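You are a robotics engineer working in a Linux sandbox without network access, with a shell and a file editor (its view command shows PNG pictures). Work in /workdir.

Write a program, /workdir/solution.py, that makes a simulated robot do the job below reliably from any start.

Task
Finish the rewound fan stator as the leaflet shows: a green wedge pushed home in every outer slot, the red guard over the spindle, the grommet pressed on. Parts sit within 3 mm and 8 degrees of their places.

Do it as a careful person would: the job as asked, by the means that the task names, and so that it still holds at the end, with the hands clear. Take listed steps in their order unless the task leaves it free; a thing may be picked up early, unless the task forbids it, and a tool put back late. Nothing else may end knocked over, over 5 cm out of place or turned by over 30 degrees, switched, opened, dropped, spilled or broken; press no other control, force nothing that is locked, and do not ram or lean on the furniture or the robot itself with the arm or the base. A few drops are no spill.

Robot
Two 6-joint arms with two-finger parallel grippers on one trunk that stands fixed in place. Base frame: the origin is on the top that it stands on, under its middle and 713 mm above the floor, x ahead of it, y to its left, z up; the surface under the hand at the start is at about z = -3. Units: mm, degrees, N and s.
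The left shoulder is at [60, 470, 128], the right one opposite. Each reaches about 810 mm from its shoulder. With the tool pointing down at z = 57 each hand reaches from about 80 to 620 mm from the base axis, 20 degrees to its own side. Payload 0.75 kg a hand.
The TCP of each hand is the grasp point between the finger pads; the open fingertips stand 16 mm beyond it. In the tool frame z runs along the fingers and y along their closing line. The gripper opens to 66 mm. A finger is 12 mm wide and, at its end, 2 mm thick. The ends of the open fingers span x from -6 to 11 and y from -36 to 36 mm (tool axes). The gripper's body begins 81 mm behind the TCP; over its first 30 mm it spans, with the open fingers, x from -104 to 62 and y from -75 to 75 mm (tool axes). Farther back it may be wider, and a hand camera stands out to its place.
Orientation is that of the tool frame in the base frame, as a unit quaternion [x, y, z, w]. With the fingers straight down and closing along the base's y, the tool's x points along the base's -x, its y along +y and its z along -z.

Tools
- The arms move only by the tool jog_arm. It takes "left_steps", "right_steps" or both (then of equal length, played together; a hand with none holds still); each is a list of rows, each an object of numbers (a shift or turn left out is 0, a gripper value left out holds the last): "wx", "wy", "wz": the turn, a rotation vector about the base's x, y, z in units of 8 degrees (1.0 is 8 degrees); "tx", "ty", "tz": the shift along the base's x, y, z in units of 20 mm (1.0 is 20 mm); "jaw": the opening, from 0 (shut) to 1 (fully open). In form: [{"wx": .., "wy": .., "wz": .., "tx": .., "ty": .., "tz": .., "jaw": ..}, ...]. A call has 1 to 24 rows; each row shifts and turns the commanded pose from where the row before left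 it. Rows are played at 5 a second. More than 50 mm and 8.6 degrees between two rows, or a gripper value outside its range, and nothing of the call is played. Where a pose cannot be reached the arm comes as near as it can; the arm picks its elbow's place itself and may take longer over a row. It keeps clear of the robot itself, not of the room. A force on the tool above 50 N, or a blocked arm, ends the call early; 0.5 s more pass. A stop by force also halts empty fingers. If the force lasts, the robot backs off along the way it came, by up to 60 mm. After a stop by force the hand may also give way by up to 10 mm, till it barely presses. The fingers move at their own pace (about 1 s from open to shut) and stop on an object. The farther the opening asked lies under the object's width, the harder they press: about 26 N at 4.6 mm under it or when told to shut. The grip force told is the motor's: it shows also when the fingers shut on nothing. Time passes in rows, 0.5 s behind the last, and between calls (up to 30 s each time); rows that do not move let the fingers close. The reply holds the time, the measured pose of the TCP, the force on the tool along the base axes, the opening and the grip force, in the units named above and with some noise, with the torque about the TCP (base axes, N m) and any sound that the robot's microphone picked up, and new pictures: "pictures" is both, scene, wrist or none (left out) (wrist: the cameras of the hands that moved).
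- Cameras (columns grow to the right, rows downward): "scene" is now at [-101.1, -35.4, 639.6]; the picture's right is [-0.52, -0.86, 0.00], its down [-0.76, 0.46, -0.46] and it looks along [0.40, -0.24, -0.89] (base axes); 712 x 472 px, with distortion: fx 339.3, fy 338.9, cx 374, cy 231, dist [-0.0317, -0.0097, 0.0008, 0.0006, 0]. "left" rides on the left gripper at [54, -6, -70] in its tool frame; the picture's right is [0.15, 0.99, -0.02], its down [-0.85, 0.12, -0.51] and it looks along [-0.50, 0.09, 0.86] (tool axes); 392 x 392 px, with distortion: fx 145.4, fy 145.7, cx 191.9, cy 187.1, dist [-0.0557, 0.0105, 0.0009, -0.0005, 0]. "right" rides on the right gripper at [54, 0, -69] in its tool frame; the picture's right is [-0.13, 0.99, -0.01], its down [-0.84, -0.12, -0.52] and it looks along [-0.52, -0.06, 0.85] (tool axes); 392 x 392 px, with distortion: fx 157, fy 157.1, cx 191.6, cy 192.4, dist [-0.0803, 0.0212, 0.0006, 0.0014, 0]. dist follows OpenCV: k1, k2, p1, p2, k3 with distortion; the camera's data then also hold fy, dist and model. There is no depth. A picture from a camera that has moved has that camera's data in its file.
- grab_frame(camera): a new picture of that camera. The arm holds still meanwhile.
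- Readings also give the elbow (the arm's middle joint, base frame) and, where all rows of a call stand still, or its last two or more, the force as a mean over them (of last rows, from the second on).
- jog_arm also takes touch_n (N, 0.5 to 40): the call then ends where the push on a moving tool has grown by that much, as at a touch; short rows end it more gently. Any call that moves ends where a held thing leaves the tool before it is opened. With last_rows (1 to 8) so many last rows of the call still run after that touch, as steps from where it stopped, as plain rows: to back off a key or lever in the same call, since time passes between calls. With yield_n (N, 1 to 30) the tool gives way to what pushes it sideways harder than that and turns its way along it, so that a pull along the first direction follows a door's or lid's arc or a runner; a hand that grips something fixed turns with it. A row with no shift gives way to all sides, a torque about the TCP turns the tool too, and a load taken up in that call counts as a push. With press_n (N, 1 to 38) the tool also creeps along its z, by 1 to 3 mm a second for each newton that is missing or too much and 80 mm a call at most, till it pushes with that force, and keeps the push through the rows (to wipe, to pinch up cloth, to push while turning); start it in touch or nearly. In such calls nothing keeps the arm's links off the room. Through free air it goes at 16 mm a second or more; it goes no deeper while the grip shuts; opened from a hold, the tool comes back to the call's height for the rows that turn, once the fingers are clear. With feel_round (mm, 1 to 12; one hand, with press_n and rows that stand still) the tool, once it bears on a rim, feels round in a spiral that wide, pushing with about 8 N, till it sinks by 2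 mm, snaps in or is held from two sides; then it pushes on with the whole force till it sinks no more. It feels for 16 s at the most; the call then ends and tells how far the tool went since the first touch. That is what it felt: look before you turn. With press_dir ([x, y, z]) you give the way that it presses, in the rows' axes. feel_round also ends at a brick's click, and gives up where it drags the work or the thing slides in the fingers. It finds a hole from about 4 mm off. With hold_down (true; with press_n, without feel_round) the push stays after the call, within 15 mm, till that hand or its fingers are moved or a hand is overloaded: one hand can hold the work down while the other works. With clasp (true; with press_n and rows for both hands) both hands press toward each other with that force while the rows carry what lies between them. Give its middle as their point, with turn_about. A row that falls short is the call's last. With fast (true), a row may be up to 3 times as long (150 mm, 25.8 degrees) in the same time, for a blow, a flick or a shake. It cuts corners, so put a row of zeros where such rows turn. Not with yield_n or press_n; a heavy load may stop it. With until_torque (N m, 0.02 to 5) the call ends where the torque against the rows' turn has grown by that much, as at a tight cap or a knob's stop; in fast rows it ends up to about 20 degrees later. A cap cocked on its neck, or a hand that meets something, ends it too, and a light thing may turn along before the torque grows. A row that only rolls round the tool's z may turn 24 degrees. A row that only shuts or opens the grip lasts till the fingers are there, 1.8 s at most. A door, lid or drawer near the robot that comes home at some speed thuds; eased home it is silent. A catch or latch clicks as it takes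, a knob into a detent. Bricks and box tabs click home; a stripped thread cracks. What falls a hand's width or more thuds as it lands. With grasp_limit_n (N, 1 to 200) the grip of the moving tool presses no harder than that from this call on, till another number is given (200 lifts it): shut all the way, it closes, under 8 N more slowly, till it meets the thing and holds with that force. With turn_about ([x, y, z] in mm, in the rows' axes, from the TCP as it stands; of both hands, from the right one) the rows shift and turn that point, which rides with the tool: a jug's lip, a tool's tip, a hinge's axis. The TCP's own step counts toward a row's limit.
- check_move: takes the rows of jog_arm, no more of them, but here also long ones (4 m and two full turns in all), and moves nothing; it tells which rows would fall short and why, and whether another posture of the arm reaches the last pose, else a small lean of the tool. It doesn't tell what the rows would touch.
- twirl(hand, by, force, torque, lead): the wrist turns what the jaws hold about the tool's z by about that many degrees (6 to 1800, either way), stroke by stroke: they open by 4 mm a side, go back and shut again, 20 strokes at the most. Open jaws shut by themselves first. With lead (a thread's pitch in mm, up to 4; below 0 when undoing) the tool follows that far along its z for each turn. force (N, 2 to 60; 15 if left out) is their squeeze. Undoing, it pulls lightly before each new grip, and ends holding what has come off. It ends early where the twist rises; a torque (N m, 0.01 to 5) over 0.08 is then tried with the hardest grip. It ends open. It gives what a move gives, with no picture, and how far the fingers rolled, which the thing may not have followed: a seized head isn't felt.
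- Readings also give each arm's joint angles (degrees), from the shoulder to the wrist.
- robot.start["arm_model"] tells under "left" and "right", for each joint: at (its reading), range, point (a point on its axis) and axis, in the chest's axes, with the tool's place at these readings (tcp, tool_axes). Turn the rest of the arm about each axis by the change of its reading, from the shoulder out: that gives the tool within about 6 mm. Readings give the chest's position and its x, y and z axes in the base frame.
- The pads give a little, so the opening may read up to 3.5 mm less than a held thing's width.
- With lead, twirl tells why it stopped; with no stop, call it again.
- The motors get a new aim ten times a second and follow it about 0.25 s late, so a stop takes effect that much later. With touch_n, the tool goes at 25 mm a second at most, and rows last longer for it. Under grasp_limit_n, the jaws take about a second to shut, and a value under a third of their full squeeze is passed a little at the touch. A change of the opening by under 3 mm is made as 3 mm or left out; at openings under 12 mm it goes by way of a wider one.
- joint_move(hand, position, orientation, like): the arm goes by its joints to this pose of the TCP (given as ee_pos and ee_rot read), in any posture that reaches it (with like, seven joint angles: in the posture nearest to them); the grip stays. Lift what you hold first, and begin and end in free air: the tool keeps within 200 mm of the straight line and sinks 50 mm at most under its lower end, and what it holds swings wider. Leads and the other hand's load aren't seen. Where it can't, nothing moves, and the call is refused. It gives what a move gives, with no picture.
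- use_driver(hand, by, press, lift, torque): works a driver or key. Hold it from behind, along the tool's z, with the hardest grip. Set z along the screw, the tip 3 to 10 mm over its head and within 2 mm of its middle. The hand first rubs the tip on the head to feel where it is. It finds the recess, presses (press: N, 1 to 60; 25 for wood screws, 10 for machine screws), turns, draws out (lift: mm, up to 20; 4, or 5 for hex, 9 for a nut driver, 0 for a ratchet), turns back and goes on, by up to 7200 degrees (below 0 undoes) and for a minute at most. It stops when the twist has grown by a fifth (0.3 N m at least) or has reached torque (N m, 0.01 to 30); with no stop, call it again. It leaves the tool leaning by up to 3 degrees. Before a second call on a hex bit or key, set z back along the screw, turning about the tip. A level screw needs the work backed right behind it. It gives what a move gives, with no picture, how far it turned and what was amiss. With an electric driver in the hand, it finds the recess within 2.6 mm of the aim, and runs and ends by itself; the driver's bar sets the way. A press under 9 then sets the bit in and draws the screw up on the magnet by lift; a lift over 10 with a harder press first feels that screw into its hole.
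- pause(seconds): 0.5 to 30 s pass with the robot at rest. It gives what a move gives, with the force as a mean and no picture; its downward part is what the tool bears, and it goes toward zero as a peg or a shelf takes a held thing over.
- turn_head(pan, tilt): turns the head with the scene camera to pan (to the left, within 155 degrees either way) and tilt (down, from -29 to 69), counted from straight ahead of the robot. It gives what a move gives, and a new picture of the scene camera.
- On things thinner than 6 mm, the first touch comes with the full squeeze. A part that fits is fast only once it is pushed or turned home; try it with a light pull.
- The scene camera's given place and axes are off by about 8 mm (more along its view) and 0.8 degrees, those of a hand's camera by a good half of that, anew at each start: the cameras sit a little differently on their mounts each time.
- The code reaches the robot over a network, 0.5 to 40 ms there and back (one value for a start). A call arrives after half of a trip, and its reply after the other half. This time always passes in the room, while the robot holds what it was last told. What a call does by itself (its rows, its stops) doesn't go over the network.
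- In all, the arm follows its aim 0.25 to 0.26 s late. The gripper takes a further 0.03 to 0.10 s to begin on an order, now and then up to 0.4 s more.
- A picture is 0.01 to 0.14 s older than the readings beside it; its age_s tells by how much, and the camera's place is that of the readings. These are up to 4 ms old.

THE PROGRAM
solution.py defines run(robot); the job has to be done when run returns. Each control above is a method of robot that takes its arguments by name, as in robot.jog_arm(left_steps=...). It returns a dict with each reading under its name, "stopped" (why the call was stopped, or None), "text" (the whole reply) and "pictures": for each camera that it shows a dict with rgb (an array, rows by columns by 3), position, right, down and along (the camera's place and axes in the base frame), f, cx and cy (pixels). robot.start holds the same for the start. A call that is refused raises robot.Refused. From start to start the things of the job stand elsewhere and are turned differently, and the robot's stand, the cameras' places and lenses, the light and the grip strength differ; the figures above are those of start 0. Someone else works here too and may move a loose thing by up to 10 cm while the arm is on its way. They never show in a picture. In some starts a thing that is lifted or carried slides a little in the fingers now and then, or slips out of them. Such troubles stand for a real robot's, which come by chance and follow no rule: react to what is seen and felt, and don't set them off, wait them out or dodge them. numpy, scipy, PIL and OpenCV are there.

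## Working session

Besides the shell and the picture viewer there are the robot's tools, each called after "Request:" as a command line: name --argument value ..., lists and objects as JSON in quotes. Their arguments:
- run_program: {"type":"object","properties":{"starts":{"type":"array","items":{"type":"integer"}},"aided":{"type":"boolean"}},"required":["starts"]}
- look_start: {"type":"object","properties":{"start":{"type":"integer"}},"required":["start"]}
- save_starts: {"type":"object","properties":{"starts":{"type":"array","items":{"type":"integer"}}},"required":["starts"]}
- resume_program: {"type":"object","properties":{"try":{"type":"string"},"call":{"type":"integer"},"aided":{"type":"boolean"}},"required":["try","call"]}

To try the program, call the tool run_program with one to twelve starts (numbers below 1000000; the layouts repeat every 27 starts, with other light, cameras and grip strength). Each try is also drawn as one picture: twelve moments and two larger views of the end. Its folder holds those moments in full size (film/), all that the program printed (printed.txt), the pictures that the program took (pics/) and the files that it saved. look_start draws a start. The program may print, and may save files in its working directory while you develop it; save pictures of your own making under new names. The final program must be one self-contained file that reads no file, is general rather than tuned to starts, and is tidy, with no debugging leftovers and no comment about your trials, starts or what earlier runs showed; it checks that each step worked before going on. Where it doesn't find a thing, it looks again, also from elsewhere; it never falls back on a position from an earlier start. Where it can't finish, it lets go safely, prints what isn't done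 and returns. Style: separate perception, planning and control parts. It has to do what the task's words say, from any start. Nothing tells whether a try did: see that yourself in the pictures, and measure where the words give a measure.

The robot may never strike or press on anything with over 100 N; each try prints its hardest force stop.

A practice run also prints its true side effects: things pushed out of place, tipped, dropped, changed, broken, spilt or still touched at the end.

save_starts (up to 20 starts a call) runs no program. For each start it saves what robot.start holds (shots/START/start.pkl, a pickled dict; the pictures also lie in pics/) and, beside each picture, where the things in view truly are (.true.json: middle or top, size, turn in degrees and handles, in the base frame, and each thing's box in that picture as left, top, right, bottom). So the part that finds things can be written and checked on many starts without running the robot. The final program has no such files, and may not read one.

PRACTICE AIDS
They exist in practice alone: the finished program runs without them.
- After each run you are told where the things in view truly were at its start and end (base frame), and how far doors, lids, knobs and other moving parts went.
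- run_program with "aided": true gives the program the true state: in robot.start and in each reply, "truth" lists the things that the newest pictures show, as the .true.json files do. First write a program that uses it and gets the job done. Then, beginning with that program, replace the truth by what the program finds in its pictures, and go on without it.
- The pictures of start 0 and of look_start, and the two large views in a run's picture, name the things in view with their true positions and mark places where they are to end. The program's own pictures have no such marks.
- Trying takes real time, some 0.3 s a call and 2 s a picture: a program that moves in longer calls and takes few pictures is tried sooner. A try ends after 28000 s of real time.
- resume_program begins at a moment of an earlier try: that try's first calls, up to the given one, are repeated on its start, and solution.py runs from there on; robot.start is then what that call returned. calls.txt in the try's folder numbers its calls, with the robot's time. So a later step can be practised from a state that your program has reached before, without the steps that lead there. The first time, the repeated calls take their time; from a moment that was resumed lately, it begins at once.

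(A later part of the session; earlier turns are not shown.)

View /workdir/runs/031_start106/film.png

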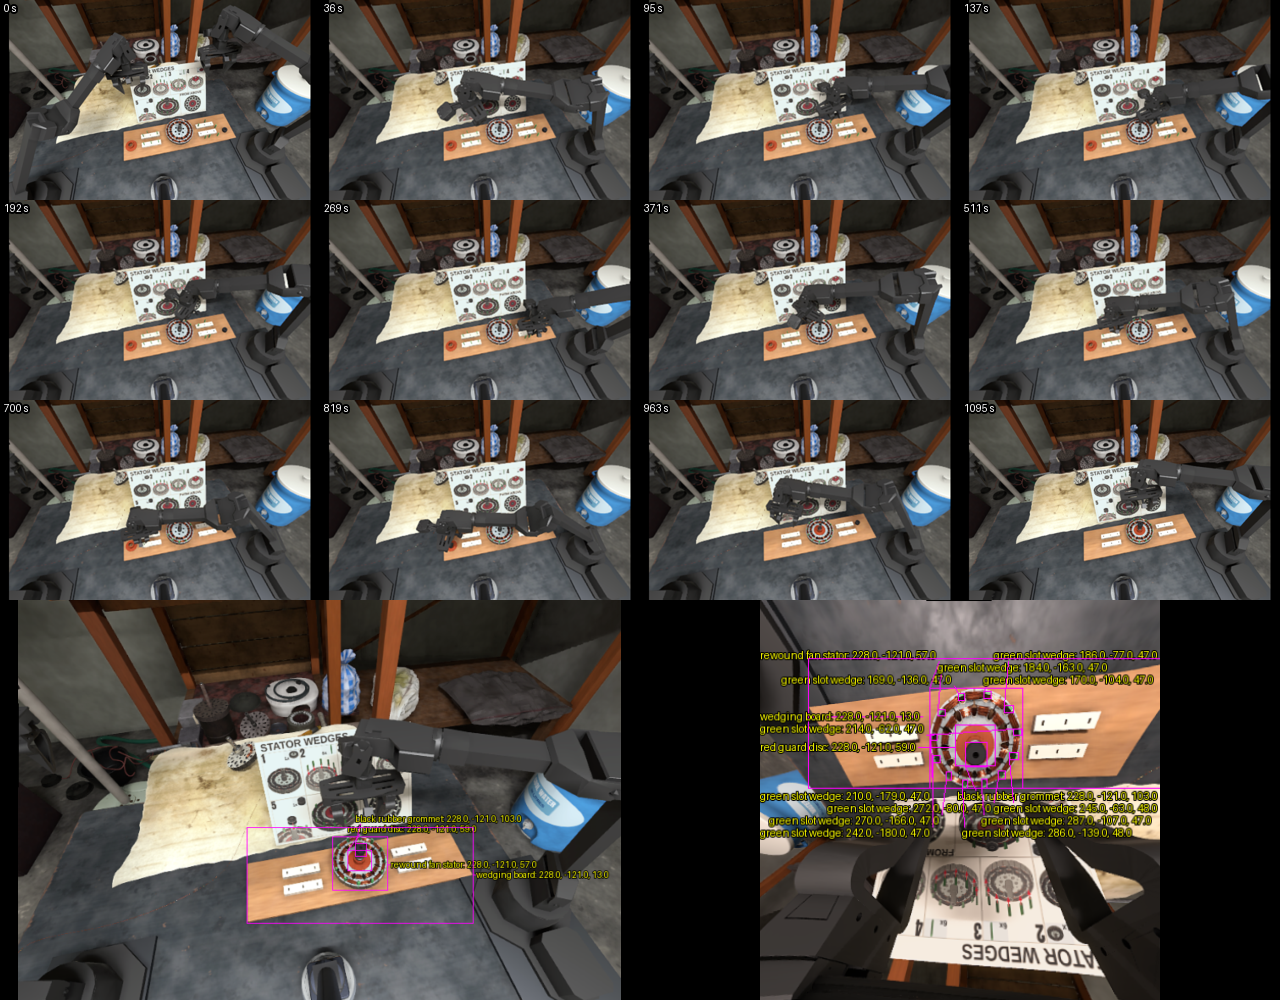

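View /workdir/dev/ends_031.png

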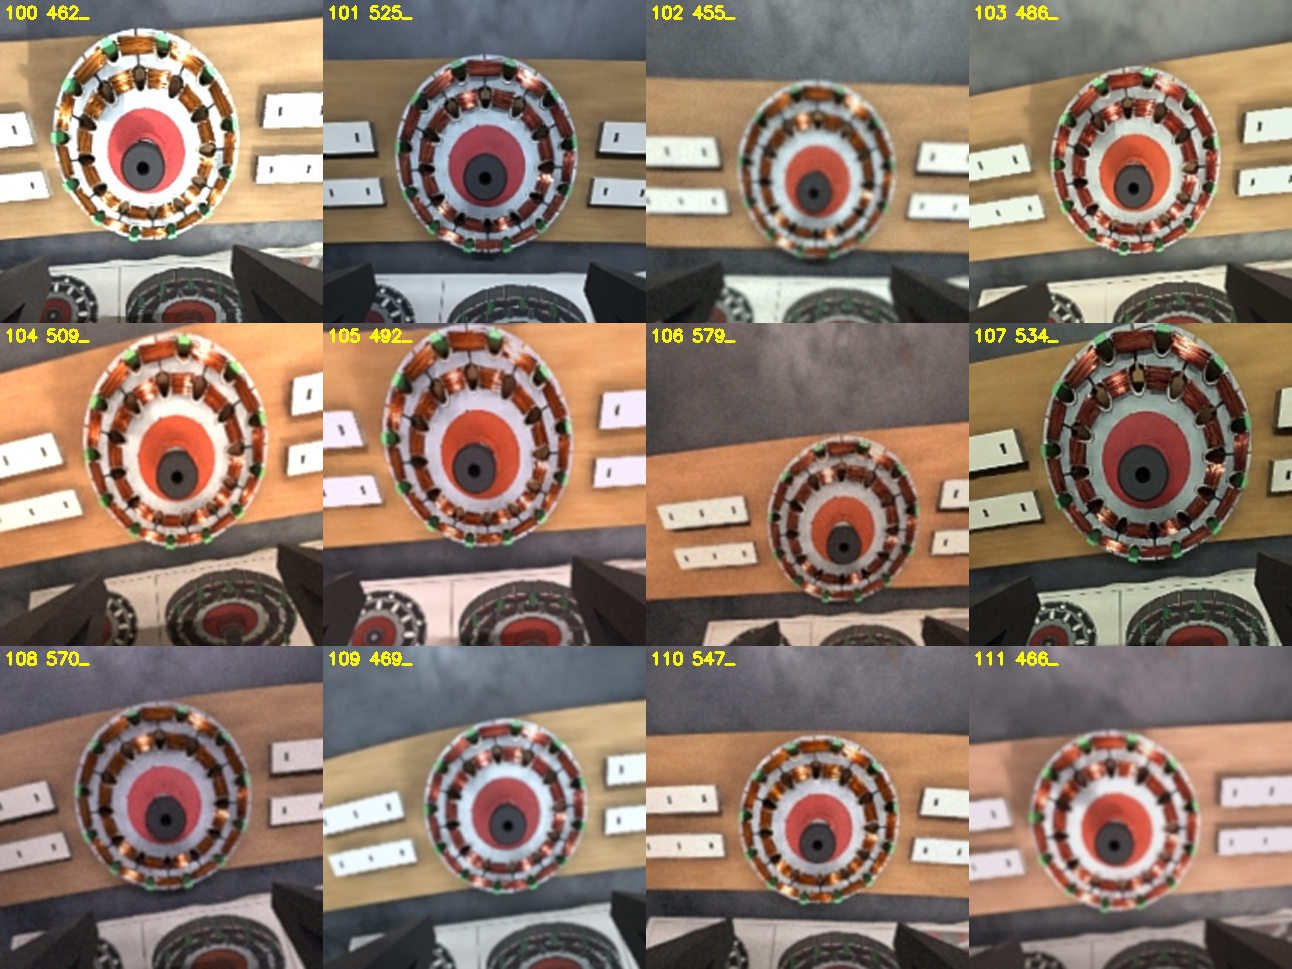

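Request:
run_program --starts '[112,113,114,115,116,117,118,119,120,121,122,123]'

```text
start 112: the program ran to its end; ended at 899 s after 435 calls; force stops 0; side effects: none; picture: runs/032_start112/film.png
truly, at the start (base frame, mm): red guard disc middle [322.0, 30.0, 10.0], turned 60.0 degrees; black rubber grommet middle [212.0, -416.0, 9.0], turned -132.0 degrees; green slot wedge middle [264.0, -85.0, 18.0], turned 78.0 degrees; green slot wedge middle [266.0, -52.0, 18.0], turned 92.0 degrees; green slot wedge middle [269.0, -18.0, 18.0], turned 86.0 degrees; green slot wedge middle [308.0, -108.0, 18.0], turned 53.0 degrees; green slot wedge middle [309.0, -55.0, 18.0], turned 86.0 degrees; green slot wedge middle [311.0, -22.0, 18.0], turned 86.0 degrees; green slot wedge middle [229.0, -336.0, 18.0], turned -115.0 degrees; green slot wedge middle [262.0, -359.0, 18.0], turned -107.0 degrees; green slot wedge middle [269.0, -326.0, 18.0], turned 123.0 degrees; rewound fan stator middle [278.0, -190.0, 56.0], turned -94.0 degrees; stator leaflet middle [481.0, -200.0, 122.0], turned -94.0 degrees; wedging board middle [278.0, -190.0, 13.0], turned -94.0 degrees
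truly, at the end (base frame, mm): red guard disc middle [278.0, -190.0, 58.0], turned 45.0 degrees; black rubber grommet middle [278.0, -190.0, 101.0], turned -101.0 degrees; green slot wedge middle [240.0, -145.0, 46.0], turned 130.0 degrees; green slot wedge middle [220.0, -201.0, 46.0], turned -170.0 degrees; green slot wedge middle [258.0, -246.0, 47.0], turned 71.0 degrees; green slot wedge middle [298.0, -135.0, 47.0], turned -110.0 degrees; green slot wedge middle [222.0, -171.0, 47.0], turned 161.0 degrees; green slot wedge middle [233.0, -228.0, 46.0], turned -140.0 degrees; green slot wedge middle [267.0, -132.0, 47.0], turned -80.0 degrees; green slot wedge middle [333.0, -210.0, 47.0], turned -19.0 degrees; green slot wedge middle [316.0, -235.0, 46.0], turned -49.0 degrees; green slot wedge middle [323.0, -152.0, 46.0], turned 40.0 degrees; green slot wedge middle [336.0, -180.0, 46.0], turned -170.0 degrees; green slot wedge middle [288.0, -248.0, 46.0], turned 100.0 degrees; rewound fan stator middle [278.0, -190.0, 56.0], turned -94.0 degrees; wedging board middle [278.0, -190.0, 13.0], turned -94.0 degrees
The wedges, guard and grommet are all home.

start 113: the program ran to its end; ended at 943 s after 463 calls; force stops 0; side effects: none; picture: runs/032_start113/film.png
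truly, at the start (base frame, mm): red guard disc middle [179.0, 99.0, 8.0], turned -68.0 degrees; black rubber grommet middle [257.0, -338.0, 7.0], turned -36.0 degrees; green slot wedge middle [177.0, -13.0, 16.0], turned 81.0 degrees; green slot wedge middle [207.0, -49.0, 16.0], turned 97.0 degrees; green slot wedge middle [200.0, 6.0, 16.0], turned 96.0 degrees; green slot wedge middle [211.0, 30.0, 16.0], turned -86.0 degrees; green slot wedge middle [173.0, -246.0, 16.0], turned 97.0 degrees; green slot wedge middle [208.0, -277.0, 16.0], turned -78.0 degrees; green slot wedge middle [216.0, -293.0, 16.0], turned 108.0 degrees; green slot wedge middle [215.0, -239.0, 16.0], turned 86.0 degrees; green slot wedge middle [256.0, -308.0, 16.0], turned -98.0 degrees; stator leaflet middle [397.0, -106.0, 116.0], turned -83.0 degrees; rewound fan stator middle [196.0, -135.0, 55.0], turned -83.0 degrees; wedging board middle [196.0, -135.0, 11.0], turned -83.0 degrees; ball bearing middle [637.0, 218.0, 53.0], turned -83.0 degrees; part wound stator middle [637.0, 216.0, 48.0], turned -83.0 degrees
truly, at the end (base frame, mm): red guard disc middle [195.0, -135.0, 57.0], turned -84.0 degrees; black rubber grommet middle [196.0, -136.0, 99.0], turned -36.0 degrees; green slot wedge middle [173.0, -80.0, 44.0], turned 112.0 degrees; green slot wedge middle [187.0, -195.0, 45.0], turned 81.0 degrees; green slot wedge middle [137.0, -127.0, 44.0], turned 172.0 degrees; green slot wedge middle [204.0, -77.0, 44.0], turned 81.0 degrees; green slot wedge middle [159.0, -182.0, 45.0], turned -128.0 degrees; green slot wedge middle [149.0, -99.0, 45.0], turned -38.0 degrees; green slot wedge middle [251.0, -114.0, 45.0], turned -158.0 degrees; green slot wedge middle [255.0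, -144.0, 45.0], turned -8.0 degrees; green slot wedge middle [242.0, -173.0, 44.0], turned 142.0 degrees; green slot wedge middle [233.0, -89.0, 45.0], turned -128.0 degrees; green slot wedge middle [140.0, -158.0, 45.0], turned 22.0 degrees; green slot wedge middle [217.0, -191.0, 45.0], turned -68.0 degrees; rewound fan stator middle [196.0, -136.0, 55.0], turned -83.0 degrees; wedging board middle [196.0, -136.0, 11.0], turned -83.0 degrees
The wedges, guard and grommet are all home.

start 114: the program ran to its end; ended at 908 s after 424 calls; force stops 0; side effects: none; picture: runs/032_start114/film.png
truly, at the start (base frame, mm): red guard disc middle [201.0, 133.0, 15.0], turned -17.0 degrees; black rubber grommet middle [215.0, -355.0, 14.0], turned -25.0 degrees; green slot wedge middle [177.0, -7.0, 24.0], turned 97.0 degrees; green slot wedge middle [191.0, 23.0, 24.0], turned 67.0 degrees; green slot wedge middle [174.0, 84.0, 24.0], turned 81.0 degrees; green slot wedge middle [236.0, -27.0, 24.0], turned 105.0 degrees; green slot wedge middle [237.0, 28.0, 24.0], turned -113.0 degrees; green slot wedge middle [159.0, -223.0, 24.0], turned 84.0 degrees; green slot wedge middle [190.0, -262.0, 24.0], turned -92.0 degrees; green slot wedge middle [163.0, -301.0, 24.0], turned 92.0 degrees; green slot wedge middle [251.0, -210.0, 24.0], turned -98.0 degrees; green slot wedge middle [234.0, -260.0, 24.0], turned 89.0 degrees; green slot wedge middle [236.0, -295.0, 24.0], turned -91.0 degrees; stator leaflet middle [408.0, -104.0, 127.0], turned -87.0 degrees; rewound fan stator middle [205.0, -116.0, 64.0], turned -87.0 degrees; wedging board middle [205.0, -116.0, 18.0], turned -87.0 degrees
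truly, at the end (base frame, mm): red guard disc middle [205.0, -116.0, 66.0], turned -32.0 degrees; black rubber grommet middle [205.0, -116.0, 111.0], turned -4.0 degrees; green slot wedge middle [163.0, -162.0, 53.0], turned -132.0 degrees; green slot wedge middle [247.0, -70.0, 53.0], turned 48.0 degrees; green slot wedge middle [186.0, -57.0, 53.0], turned 108.0 degrees; green slot wedge middle [264.0, -97.0, 53.0], turned -162.0 degrees; green slot wedge middle [218.0, -55.0, 53.0], turned 78.0 degrees; green slot wedge middle [192.0, -177.0, 53.0], turned 78.0 degrees; green slot wedge middle [251.0, -158.0, 54.0], turned 138.0 degrees; green slot wedge middle [146.0, -135.0, 54.0], turned 18.0 degrees; green slot wedge middle [224.0, -175.0, 54.0], turned 108.0 degrees; green slot wedge middle [266.0, -129.0, 53.0], turned -12.0 degrees; green slot wedge middle [144.0, -103.0, 54.0], turned 167.0 degrees; green slot wedge middle [159.0, -74.0, 54.0], turned -42.0 degrees; rewound fan stator middle [205.0, -116.0, 64.0], turned -87.0 degrees; wedging board middle [205.0, -116.0, 18.0], turned -87.0 degrees
The wedges, guard and grommet are all home.

start 115: the program ran to its end; ended at 941 s after 455 calls; force stops 0; side effects: none; picture: runs/032_start115/film.png
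truly, at the start (base frame, mm): red guard disc middle [290.0, 93.0, 13.0], turned -77.0 degrees; black rubber grommet middle [303.0, -362.0, 12.0], turned -52.0 degrees; green slot wedge middle [279.0, -55.0, 21.0], turned -102.0 degrees; green slot wedge middle [270.0, -6.0, 21.0], turned 93.0 degrees; green slot wedge middle [268.0, 27.0, 21.0], turned -91.0 degrees; green slot wedge middle [326.0, -28.0, 21.0], turned -89.0 degrees; green slot wedge middle [325.0, 1.0, 21.0], turned -78.0 degrees; green slot wedge middle [316.0, 43.0, 21.0], turned 86.0 degrees; green slot wedge middle [268.0, -255.0, 21.0], turned 95.0 degrees; green slot wedge middle [339.0, -234.0, 21.0], turned -59.0 degrees; green slot wedge middle [325.0, -274.0, 21.0], turned 95.0 degrees; green slot wedge middle [317.0, -329.0, 21.0], turned 102.0 degrees; rewound fan stator middle [297.0, -140.0, 58.0], turned -87.0 degrees; wedging board middle [297.0, -140.0, 16.0], turned -87.0 degrees; stator leaflet middle [485.0, -169.0, 124.0], turned -85.0 degrees; work cloth middle [644.0, 101.0, -3.0], its own corners [[343.0, 484.0, -2.0], [434.0, -327.0, -3.0], [908.0, -240.0, -3.0], [861.0, 495.0, -2.0]], 100% lying open
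truly, at the end (base frame, mm): red guard disc middle [299.0, -140.0, 60.0], turned -91.0 degrees; black rubber grommet middle [298.0, -140.0, 102.0], turned -20.0 degrees; green slot wedge middle [353.0, -122.0, 48.0], turned -162.0 degrees; green slot wedge middle [260.0, -184.0, 48.0], turned -131.0 degrees; green slot wedge middle [287.0, -197.0, 48.0], turned -102.0 degrees; green slot wedge middle [337.0, -97.0, 48.0], turned 48.0 degrees; green slot wedge middle [310.0, -83.0, 48.0], turned -102.0 degrees; green slot wedge middle [280.0, -85.0, 49.0], turned -72.0 degrees; green slot wedge middle [342.0, -179.0, 48.0], turned 139.0 degrees; green slot wedge middle [242.0, -129.0, 49.0], turned -11.0 degrees; green slot wedge middle [255.0, -102.0, 48.0], turned -41.0 degrees; green slot wedge middle [355.0, -152.0, 48.0], turned -11.0 degrees; green slot wedge middle [244.0, -159.0, 49.0], turned -161.0 degrees; green slot wedge middle [317.0, -195.0, 48.0], turned 109.0 degrees; rewound fan stator middle [298.0, -140.0, 58.0], turned -86.0 degrees; wedging board middle [298.0, -140.0, 16.0], turned -87.0 degrees
The wedges, guard and grommet are all home.

start 116: the program ran to its end; ended at 923 s after 448 calls; force stops 0; side effects: none; picture: runs/032_start116/film.png
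truly, at the start (base frame, mm): red guard disc middle [249.0, 94.0, 17.0], turned 142.0 degrees; black rubber grommet middle [279.0, -411.0, 16.0], turned -130.0 degrees; green slot wedge middle [257.0, -54.0, 26.0], turned 113.0 degrees; green slot wedge middle [309.0, -36.0, 26.0], turned 83.0 degrees; green slot wedge middle [293.0, -2.0, 26.0], turned 94.0 degrees; green slot wedge middle [266.0, -238.0, 26.0], turned 82.0 degrees; green slot wedge middle [242.0, -289.0, 26.0], turned -64.0 degrees; green slot wedge middle [288.0, -262.0, 26.0], turned -71.0 degrees; green slot wedge middle [287.0, -281.0, 26.0], turned 94.0 degrees; green slot wedge middle [297.0, -346.0, 26.0], turned 96.0 degrees; rewound fan stator middle [276.0, -148.0, 66.0], turned -88.0 degrees; stator leaflet middle [480.0, -135.0, 127.0], turned -88.0 degrees; wedging board middle [276.0, -148.0, 20.0], turned -88.0 degrees
truly, at the end (base frame, mm): red guard disc middle [276.0, -147.0, 68.0], turned 128.0 degrees; black rubber grommet middle [276.0, -148.0, 112.0], turned -84.0 degrees; green slot wedge middle [289.0, -87.0, 55.0], turned 78.0 degrees; green slot wedge middle [215.0, -134.0, 55.0], turned -13.0 degrees; green slot wedge middle [234.0, -194.0, 55.0], turned -132.0 degrees; green slot wedge middle [257.0, -89.0, 56.0], turned 108.0 degrees; green slot wedge middle [217.0, -166.0, 55.0], turned -162.0 degrees; green slot wedge middle [262.0, -208.0, 56.0], turned -103.0 degrees; green slot wedge middle [318.0, -102.0, 56.0], turned -132.0 degrees; green slot wedge middle [322.0, -190.0, 56.0], turned -42.0 degrees; green slot wedge middle [230.0, -106.0, 56.0], turned -43.0 degrees; green slot wedge middle [335.0, -130.0, 56.0], turned 18.0 degrees; green slot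 wedge middle [337.0, -161.0, 56.0], turned 168.0 degrees; green slot wedge middle [294.0, -207.0, 55.0], turned 107.0 degrees; rewound fan stator middle [276.0, -148.0, 66.0], turned -88.0 degrees; wedging board middle [276.0, -148.0, 20.0], turned -88.0 degrees
The wedges, guard and grommet are all home.

start 117: the program ran to its end; ended at 897 s after 428 calls; force stops 0; side effects: none; picture: runs/032_start117/film.png
truly, at the start (base frame, mm): red guard disc middle [269.0, 131.0, 13.0], turned -119.0 degrees; black rubber grommet middle [216.0, -341.0, 12.0], turned -166.0 degrees; green slot wedge middle [185.0, -24.0, 21.0], turned -99.0 degrees; green slot wedge middle [181.0, 4.0, 21.0], turned 105.0 degrees; green slot wedge middle [200.0, 44.0, 21.0], turned 84.0 degrees; green slot wedge middle [234.0, -38.0, 21.0], turned 102.0 degrees; green slot wedge middle [242.0, 10.0, 21.0], turned -82.0 degrees; green slot wedge middle [244.0, 60.0, 21.0], turned 81.0 degrees; green slot wedge middle [179.0, -223.0, 21.0], turned -74.0 degrees; green slot wedge middle [223.0, -302.0, 21.0], turned 81.0 degrees; green slot wedge middle [229.0, -216.0, 21.0], turned 92.0 degrees; green slot wedge middle [228.0, -257.0, 21.0], turned -81.0 degrees; green slot wedge middle [265.0, -288.0, 21.0], turned 110.0 degrees; stator leaflet middle [425.0, -122.0, 127.0], turned -90.0 degrees; rewound fan stator middle [221.0, -127.0, 59.0], turned -90.0 degrees; wedging board middle [221.0, -127.0, 16.0], turned -90.0 degrees
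truly, at the end (base frame, mm): red guard disc middle [221.0, -128.0, 61.0], turned 32.0 degrees; black rubber grommet middle [221.0, -128.0, 103.0], turned -151.0 degrees; green slot wedge middle [205.0, -71.0, 48.0], turned -75.0 degrees; green slot wedge middle [179.0, -87.0, 49.0], turned 136.0 degrees; green slot wedge middle [206.0, -185.0, 49.0], turned 76.0 degrees; green slot wedge middle [236.0, -71.0, 49.0], turned 75.0 degrees; green slot wedge middle [180.0, -170.0, 50.0], turned 46.0 degrees; green slot wedge middle [164.0, -113.0, 49.0], turned 166.0 degrees; green slot wedge middle [278.0, -113.0, 50.0], turned 15.0 degrees; green slot wedge middle [164.0, -144.0, 50.0], turned 15.0 degrees; green slot wedge middle [236.0, -185.0, 50.0], turned 106.0 degrees; green slot wedge middle [262.0, -86.0, 49.0], turned -135.0 degrees; green slot wedge middle [278.0, -143.0, 49.0], turned -14.0 degrees; green slot wedge middle [263.0, -170.0, 48.0], turned 136.0 degrees; rewound fan stator middle [221.0, -128.0, 59.0], turned -90.0 degrees; wedging board middle [221.0, -127.0, 16.0], turned -90.0 degrees
truly, parts that move: red side cutters handle turns from 0 (shut) to 38 (open) degrees: -0 at the start, -0 to -0 on the way, -0 at the end
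The wedges, guard and grommet are all home.

start 118: the program ran to its end; ended at 923 s after 441 calls; force stops 0; side effects: none; picture: runs/032_start118/film.png
truly, at the start (base frame, mm): red guard disc middle [247.0, 86.0, 15.0], turned 90.0 degrees; black rubber grommet middle [228.0, -384.0, 14.0], turned 40.0 degrees; green slot wedge middle [227.0, -53.0, 23.0], turned -91.0 degrees; green slot wedge middle [242.0, -20.0, 23.0], turned 66.0 degrees; green slot wedge middle [228.0, 17.0, 23.0], turned -98.0 degrees; green slot wedge middle [288.0, -48.0, 23.0], turned 56.0 degrees; green slot wedge middle [272.0, -19.0, 23.0], turned -84.0 degrees; green slot wedge middle [281.0, 31.0, 23.0], turned -65.0 degrees; green slot wedge middle [207.0, -286.0, 23.0], turned -83.0 degrees; green slot wedge middle [243.0, -350.0, 23.0], turned 91.0 degrees; rewound fan stator middle [248.0, -163.0, 63.0], turned -91.0 degrees; stator leaflet middle [452.0, -160.0, 124.0], turned -91.0 degrees; wedging board middle [248.0, -163.0, 18.0], turned -91.0 degrees
truly, at the end (base frame, mm): red guard disc middle [248.0, -162.0, 65.0], turned 75.0 degrees; black rubber grommet middle [248.0, -163.0, 110.0], turned 71.0 degrees; green slot wedge middle [188.0, -178.0, 54.0], turned 15.0 degrees; green slot wedge middle [291.0, -119.0, 52.0], turned -135.0 degrees; green slot wedge middle [231.0, -222.0, 53.0], turned -105.0 degrees; green slot wedge middle [307.0, -147.0, 54.0], turned 15.0 degrees; green slot wedge middle [204.0, -206.0, 52.0], turned 45.0 degrees; green slot wedge middle [264.0, -103.0, 53.0], turned -105.0 degrees; green slot wedge middle [307.0, -179.0, 53.0], turned -15.0 degrees; green slot wedge middle [291.0, -207.0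, 53.0], turned -44.0 degrees; green slot wedge middle [232.0, -103.0, 53.0], turned -75.0 degrees; green slot wedge middle [188.0, -146.0, 52.0], turned 165.0 degrees; green slot wedge middle [204.0, -119.0, 53.0], turned 135.0 degrees; green slot wedge middle [263.0, -222.0, 53.0], turned 105.0 degrees; rewound fan stator middle [248.0, -163.0, 63.0], turned -90.0 degrees; wedging board middle [248.0, -162.0, 18.0], turned -91.0 degrees
truly, parts that move: red side cutters handle turns from 0 (shut) to 38 (open) degrees: -0 at the start, -0 to -0 on the way, -0 at the end
The wedges, guard and grommet are all home.

start 119: the program ran to its end; ended at 988 s after 480 calls; force stops 0; side effects: none; picture: runs/032_start119/film.png
truly, at the start (base frame, mm): red guard disc middle [248.0, 62.0, 16.0], turned 46.0 degrees; black rubber grommet middle [269.0, -434.0, 15.0], turned 73.0 degrees; green slot wedge middle [300.0, -82.0, 25.0], turned -91.0 degrees; green slot wedge middle [267.0, -295.0, 25.0], turned 81.0 degrees; green slot wedge middle [233.0, -338.0, 25.0], turned 71.0 degrees; green slot wedge middle [230.0, -384.0, 25.0], turned 101.0 degrees; green slot wedge middle [296.0, -301.0, 25.0], turned -91.0 degrees; green slot wedge middle [271.0, -345.0, 25.0], turned 74.0 degrees; green slot wedge middle [295.0, -372.0, 25.0], turned 89.0 degrees; rewound fan stator middle [276.0, -191.0, 65.0], turned -91.0 degrees; stator leaflet middle [479.0, -190.0, 122.0], turned -91.0 degrees; wedging board middle [276.0, -191.0, 19.0], turned -91.0 degrees
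truly, at the end (base frame, mm): red guard disc middle [276.0, -191.0, 67.0], turned 31.0 degrees; black rubber grommet middle [276.0, -191.0, 111.0], turned 123.0 degrees; green slot wedge middle [320.0, -148.0, 55.0], turned 44.0 degrees; green slot wedge middle [293.0, -131.0, 54.0], turned 74.0 degrees; green slot wedge middle [260.0, -131.0, 55.0], turned -76.0 degrees; green slot wedge middle [231.0, -234.0, 54.0], turned 44.0 degrees; green slot wedge middle [259.0, -251.0, 55.0], turned 74.0 degrees; green slot wedge middle [233.0, -147.0, 54.0], turned -45.0 degrees; green slot wedge middle [336.0, -176.0, 55.0], turned -166.0 degrees; green slot wedge middle [335.0, -208.0, 55.0], turned 164.0 degrees; green slot wedge middle [291.0, -251.0, 54.0], turned 104.0 degrees; green slot wedge middle [216.0, -206.0, 54.0], turned 14.0 degrees; green slot wedge middle [319.0, -236.0, 55.0], turned 134.0 degrees; green slot wedge middle [216.0, -174.0, 54.0], turned 164.0 degrees; rewound fan stator middle [276.0, -191.0, 65.0], turned -91.0 degrees; wedging board middle [276.0, -191.0, 19.0], turned -91.0 degrees
The wedges, guard and grommet are all home.

start 120: the program ran to its end; ended at 965 s after 449 calls; force stops 0; side effects: none; picture: runs/032_start120/film.png
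truly, at the start (base frame, mm): red guard disc middle [253.0, 92.0, 13.0], turned -25.0 degrees; black rubber grommet middle [257.0, -382.0, 12.0], turned -75.0 degrees; green slot wedge middle [200.0, -47.0, 22.0], turned -58.0 degrees; green slot wedge middle [243.0, -30.0, 22.0], turned 98.0 degrees; green slot wedge middle [211.0, -244.0, 22.0], turned -82.0 degrees; green slot wedge middle [229.0, -275.0, 22.0], turned 91.0 degrees; green slot wedge middle [215.0, -312.0, 22.0], turned -87.0 degrees; green slot wedge middle [268.0, -234.0, 22.0], turned 81.0 degrees; green slot wedge middle [256.0, -276.0, 22.0], turned -80.0 degrees; green slot wedge middle [275.0, -307.0, 22.0], turned -70.0 degrees; stator leaflet middle [430.0, -121.0, 121.0], turned -87.0 degrees; rewound fan stator middle [227.0, -137.0, 60.0], turned -87.0 degrees; wedging board middle [227.0, -137.0, 16.0], turned -87.0 degrees; work cloth middle [573.0, 106.0, -3.0], its own corners [[270.0, 487.0, -2.0], [364.0, -323.0, -3.0], [838.0, -235.0, -3.0], [788.0, 500.0, -2.0]], 100% lying open
truly, at the end (base frame, mm): red guard disc middle [228.0, -136.0, 62.0], turned -40.0 degrees; black rubber grommet middle [228.0, -136.0, 105.0], turned -57.0 degrees; green slot wedge middle [284.0, -118.0, 50.0], turned 18.0 degrees; green slot wedge middle [171.0, -155.0, 51.0], turned -162.0 degrees; green slot wedge middle [188.0, -181.0, 50.0], turned -132.0 degrees; green slot wedge middle [183.0, -96.0, 51.0], turned 139.0 degrees; green slot wedge middle [169.0, -124.0, 50.0], turned -12.0 degrees; green slot wedge middle [215.0, -195.0, 51.0], turned -102.0 degrees; green slot wedge middle [209.0, -79.0, 50.0], turned -72.0 degrees; green slot wedge middle [272.0, -176.0, 50.0], turned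 138.0 degrees; green slot wedge middle [267.0, -92.0, 50.0], turned 49.0 degrees; green slot wedge middle [286.0, -149.0, 51.0], turned 168.0 degrees; green slot wedge middle [240.0, -78.0, 51.0], turned -102.0 degrees; green slot wedge middle [246.0, -193.0, 50.0], turned -72.0 degrees; rewound fan stator middle [228.0, -136.0, 60.0], turned -87.0 degrees; wedging board middle [227.0, -137.0, 16.0], turned -87.0 degrees
Setback: the grommet is no longer where it lay. Looking again.
The wedges, guard and grommet are all home.

start 121: the program ran to its end; ended at 825 s after 379 calls; force stops 0; side effects: none; picture: runs/032_start121/film.png
truly, at the start (base frame, mm): red guard disc middle [247.0, 38.0, 13.0], turned 107.0 degrees; black rubber grommet middle [250.0, -451.0, 13.0], turned 60.0 degrees; green slot wedge middle [265.0, -15.0, 22.0], turned 116.0 degrees; green slot wedge middle [316.0, -46.0, 22.0], turned 98.0 degrees; rewound fan stator middle [270.0, -203.0, 59.0], turned -93.0 degrees; stator leaflet middle [475.0, -208.0, 128.0], turned -93.0 degrees; wedging board middle [270.0, -203.0, 16.0], turned -93.0 degrees
truly, at the end (base frame, mm): red guard disc middle [271.0, -203.0, 61.0], turned 92.0 degrees; black rubber grommet middle [270.0, -203.0, 103.0], turned 104.0 degrees; green slot wedge middle [313.0, -163.0, 50.0], turned 42.0 degrees; green slot wedge middle [213.0, -216.0, 50.0], turned -168.0 degrees; green slot wedge middle [257.0, -146.0, 49.0], turned 102.0 degrees; green slot wedge middle [253.0, -259.0, 49.0], turned 73.0 degrees; green slot wedge middle [227.0, -243.0, 50.0], turned -137.0 degrees; green slot wedge middle [287.0, -147.0, 49.0], turned 72.0 degrees; green slot wedge middle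 [327.0, -190.0, 50.0], turned -167.0 degrees; green slot wedge middle [326.0, -220.0, 49.0], turned 163.0 degrees; green slot wedge middle [283.0, -260.0, 50.0], turned 103.0 degrees; green slot wedge middle [214.0, -185.0, 50.0], turned 163.0 degrees; green slot wedge middle [230.0, -160.0, 50.0], turned -48.0 degrees; green slot wedge middle [310.0, -246.0, 51.0], turned 133.0 degrees; rewound fan stator middle [270.0, -203.0, 59.0], turned -92.0 degrees; wedging board middle [270.0, -203.0, 16.0], turned -93.0 degrees
The wedges, guard and grommet are all home.

start 122: the program ran to its end; ended at 1027 s after 515 calls; force stops 0; side effects: none; picture: runs/032_start122/film.png
truly, at the start (base frame, mm): red guard disc middle [265.0, 85.0, 8.0], turned -109.0 degrees; black rubber grommet middle [341.0, -370.0, 7.0], turned -23.0 degrees; green slot wedge middle [244.0, -72.0, 16.0], turned -108.0 degrees; green slot wedge middle [237.0, -12.0, 16.0], turned -73.0 degrees; green slot wedge middle [230.0, 38.0, 16.0], turned 116.0 degrees; green slot wedge middle [284.0, -37.0, 16.0], turned 99.0 degrees; green slot wedge middle [278.0, -4.0, 16.0], turned 100.0 degrees; green slot wedge middle [272.0, 29.0, 16.0], turned -73.0 degrees; rewound fan stator middle [281.0, -143.0, 54.0], turned -80.0 degrees; wedging board middle [281.0, -143.0, 11.0], turned -80.0 degrees; stator leaflet middle [481.0, -103.0, 120.0], turned -80.0 degrees
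truly, at the end (base frame, mm): red guard disc middle [282.0, -143.0, 56.0], turned -125.0 degrees; black rubber grommet middle [282.0, -143.0, 98.0], turned 5.0 degrees; green slot wedge middle [274.0, -202.0, 44.0], turned 83.0 degrees; green slot wedge middle [223.0, -136.0, 44.0], turned -8.0 degrees; green slot wedge middle [289.0, -85.0, 44.0], turned 83.0 degrees; green slot wedge middle [235.0, -108.0, 44.0], turned 143.0 degrees; green slot wedge middle [227.0, -166.0, 44.0], turned -157.0 degrees; green slot wedge middle [246.0, -190.0, 44.0], turned 53.0 degrees; green slot wedge middle [259.0, -89.0, 44.0], turned 113.0 degrees; green slot wedge middle [336.0, -121.0, 44.0], turned -157.0 degrees; green slot wedge middle [328.0, -179.0, 44.0], turned 143.0 degrees; green slot wedge middle [317.0, -97.0, 44.0], turned 53.0 degrees; green slot wedge middle [304.0, -198.0, 44.0], turned 113.0 degrees; green slot wedge middle [340.0, -151.0, 44.0], turned 173.0 degrees; rewound fan stator middle [282.0, -143.0, 54.0], turned -82.0 degrees; wedging board middle [282.0, -143.0, 11.0], turned -80.0 degrees
truly, parts that move: red side cutters handle turns from 0 (shut) to 38 (open) degrees: -0 at the start, -0 to -0 on the way, -0 at the end
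The wedges, guard and grommet are all home.

start 123: the program ran to its end; ended at 958 s after 461 calls; force stops 0; side effects: none; picture: runs/032_start123/film.png
truly, at the start (base frame, mm): red guard disc middle [304.0, 6.0, 11.0], turned -33.0 degrees; black rubber grommet middle [233.0, -427.0, 10.0], turned 7.0 degrees; green slot wedge middle [244.0, -120.0, 19.0], turned 89.0 degrees; green slot wedge middle [258.0, -89.0, 19.0], turned 85.0 degrees; green slot wedge middle [303.0, -107.0, 19.0], turned 106.0 degrees; green slot wedge middle [300.0, -74.0, 19.0], turned 89.0 degrees; green slot wedge middle [263.0, -62.0, 19.0], turned 108.0 degrees; green slot wedge middle [224.0, -360.0, 19.0], turned -67.0 degrees; green slot wedge middle [254.0, -319.0, 19.0], turned -65.0 degrees; rewound fan stator middle [262.0, -224.0, 57.0], turned -91.0 degrees; stator leaflet middle [466.0, -223.0, 124.0], turned -91.0 degrees; wedging board middle [262.0, -224.0, 14.0], turned -91.0 degrees
truly, at the end (base frame, mm): red guard disc middle [262.0, -222.0, 58.0], turned -49.0 degrees; black rubber grommet middle [262.0, -222.0, 100.0], turned -10.0 degrees; green slot wedge middle [219.0, -262.0, 47.0], turned -137.0 degrees; green slot wedge middle [249.0, -166.0, 47.0], turned 103.0 degrees; green slot wedge middle [205.0, -235.0, 46.0], turned -168.0 degrees; green slot wedge middle [279.0, -167.0, 46.0], turned 73.0 degrees; green slot wedge middle [223.0, -180.0, 46.0], turned 132.0 degrees; green slot wedge middle [207.0, -205.0, 46.0], turned 162.0 degrees; green slot wedge middle [245.0, -278.0, 46.0], turned 72.0 degrees; green slot wedge middle [318.0, -240.0, 46.0], turned -16.0 degrees; green slot wedge middle [275.0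, -279.0, 46.0], turned 103.0 degrees; green slot wedge middle [305.0, -183.0, 46.0], turned 43.0 degrees; green slot wedge middle [319.0, -210.0, 46.0], turned -167.0 degrees; green slot wedge middle [302.0, -265.0, 46.0], turned -46.0 degrees; rewound fan stator middle [262.0, -222.0, 57.0], turned -92.0 degrees; wedging board middle [262.0, -223.0, 14.0], turned -91.0 degrees
The wedges, guard and grommet are all home.
```

```bash
cd /workdir && md5sum solution.py runs/032_start123/solution.py; python - <<'EOF'
import glob,cv2,numpy as np
ims=[]
for s in range(112,124):
    f=sorted(glob.glob(f'/workdir/runs/032_start{s}/pics/*right*.png'))[-1]
    im=cv2.imread(f)[5:205,90:290]
    im=cv2.resize(im,None,fx=1.6,fy=1.6,interpolation=cv2.INTER_CUBIC)
    cv2.putText(im,f'{s}',(4,18),0,0.55,(0,255,255),2); ims.append(im)
cv2.imwrite('/workdir/dev/ends_032.png',np.vstack([np.hstack(ims[i:i+4]) for i in (0,4,8)]))
EOF
```

```text
9b8adc4a3fbb1de72638df6a8ac4e22a  solution.py
9b8adc4a3fbb1de72638df6a8ac4e22a  runs/032_start123/solution.py
```

View /workdir/dev/ends_032.png

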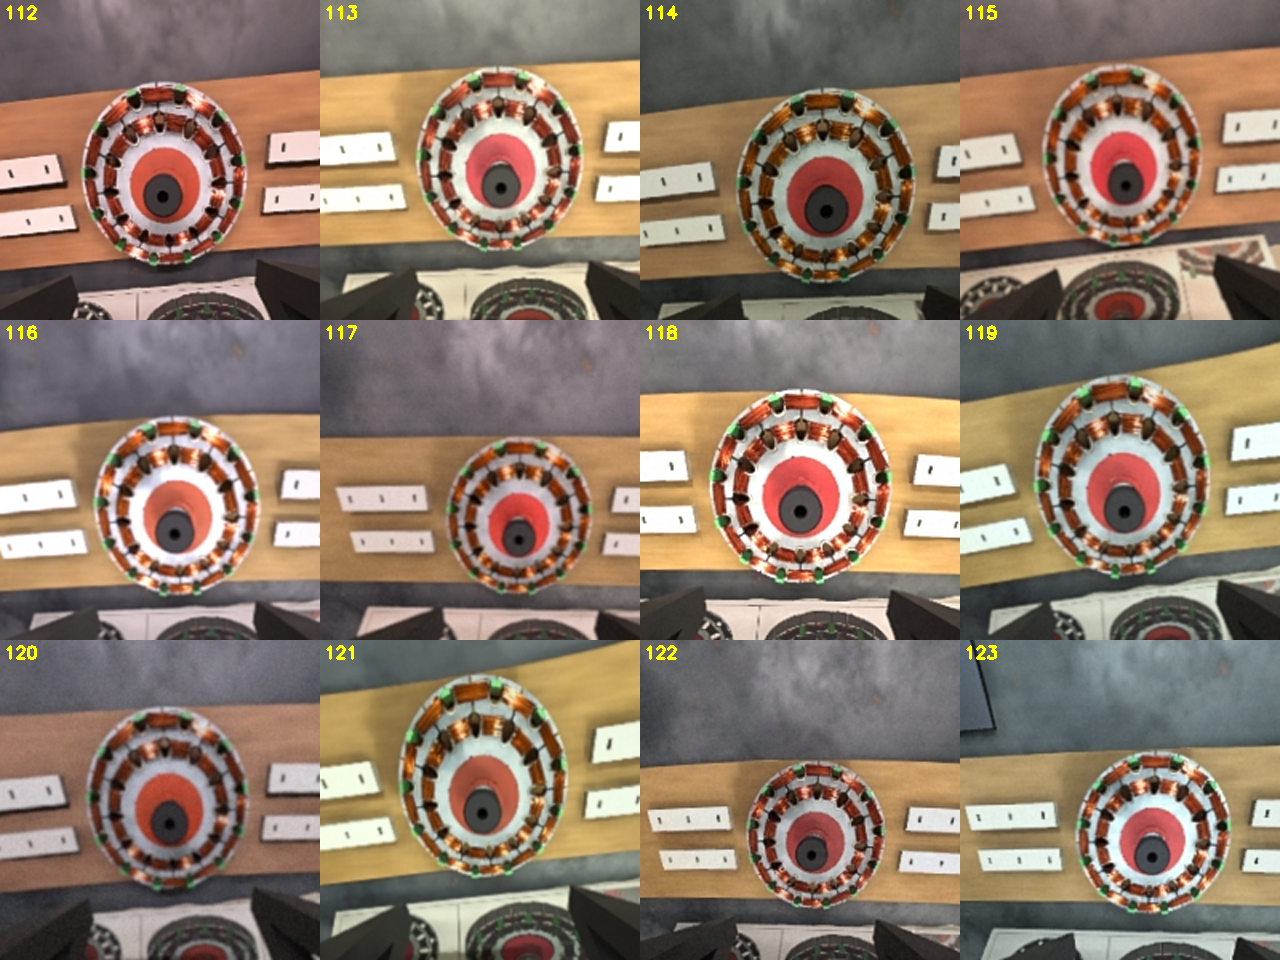

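View /workdir/runs/032_start120/film.png

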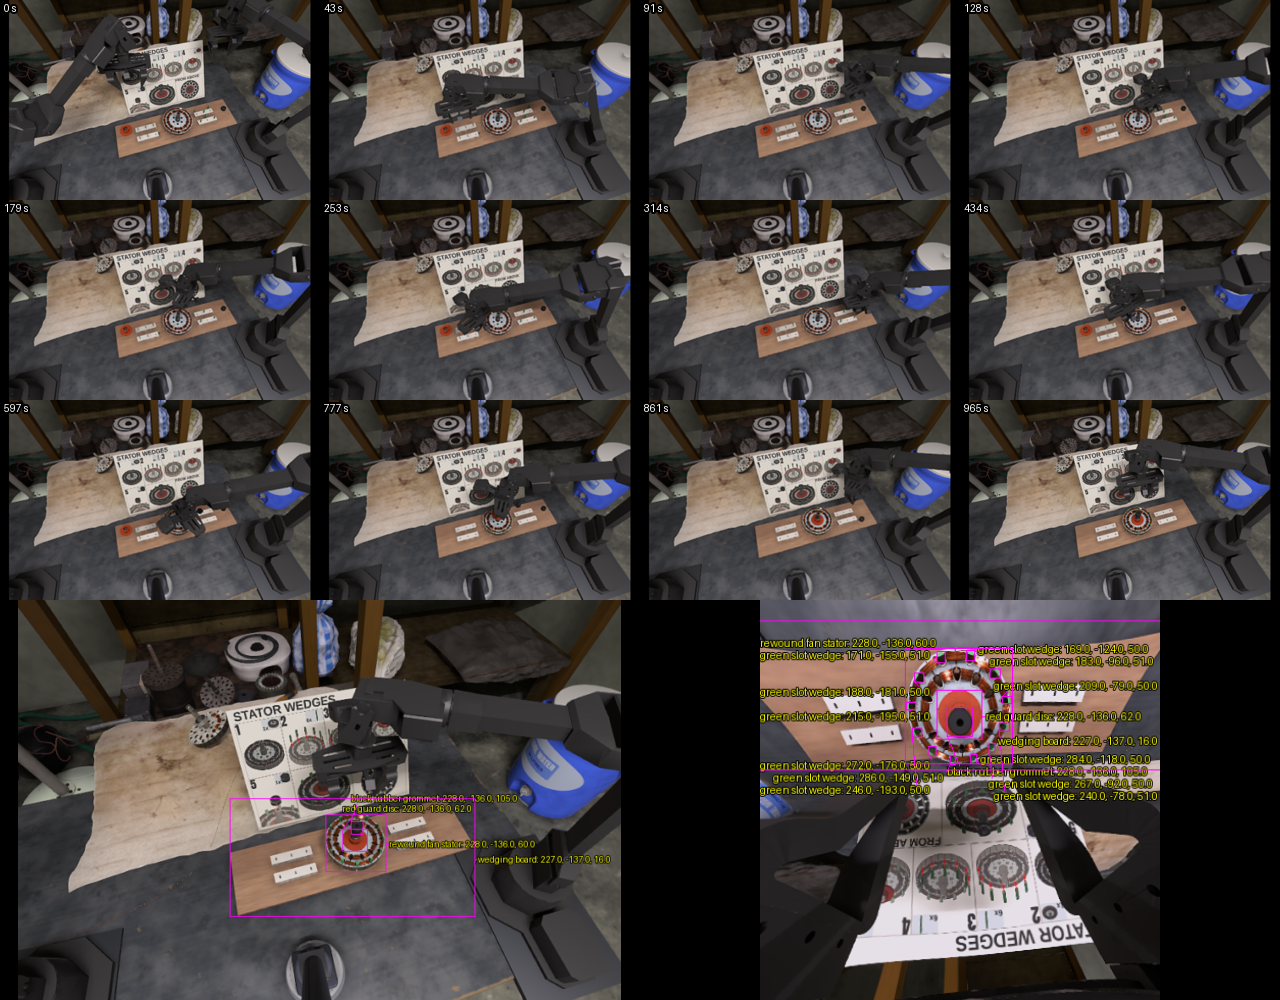

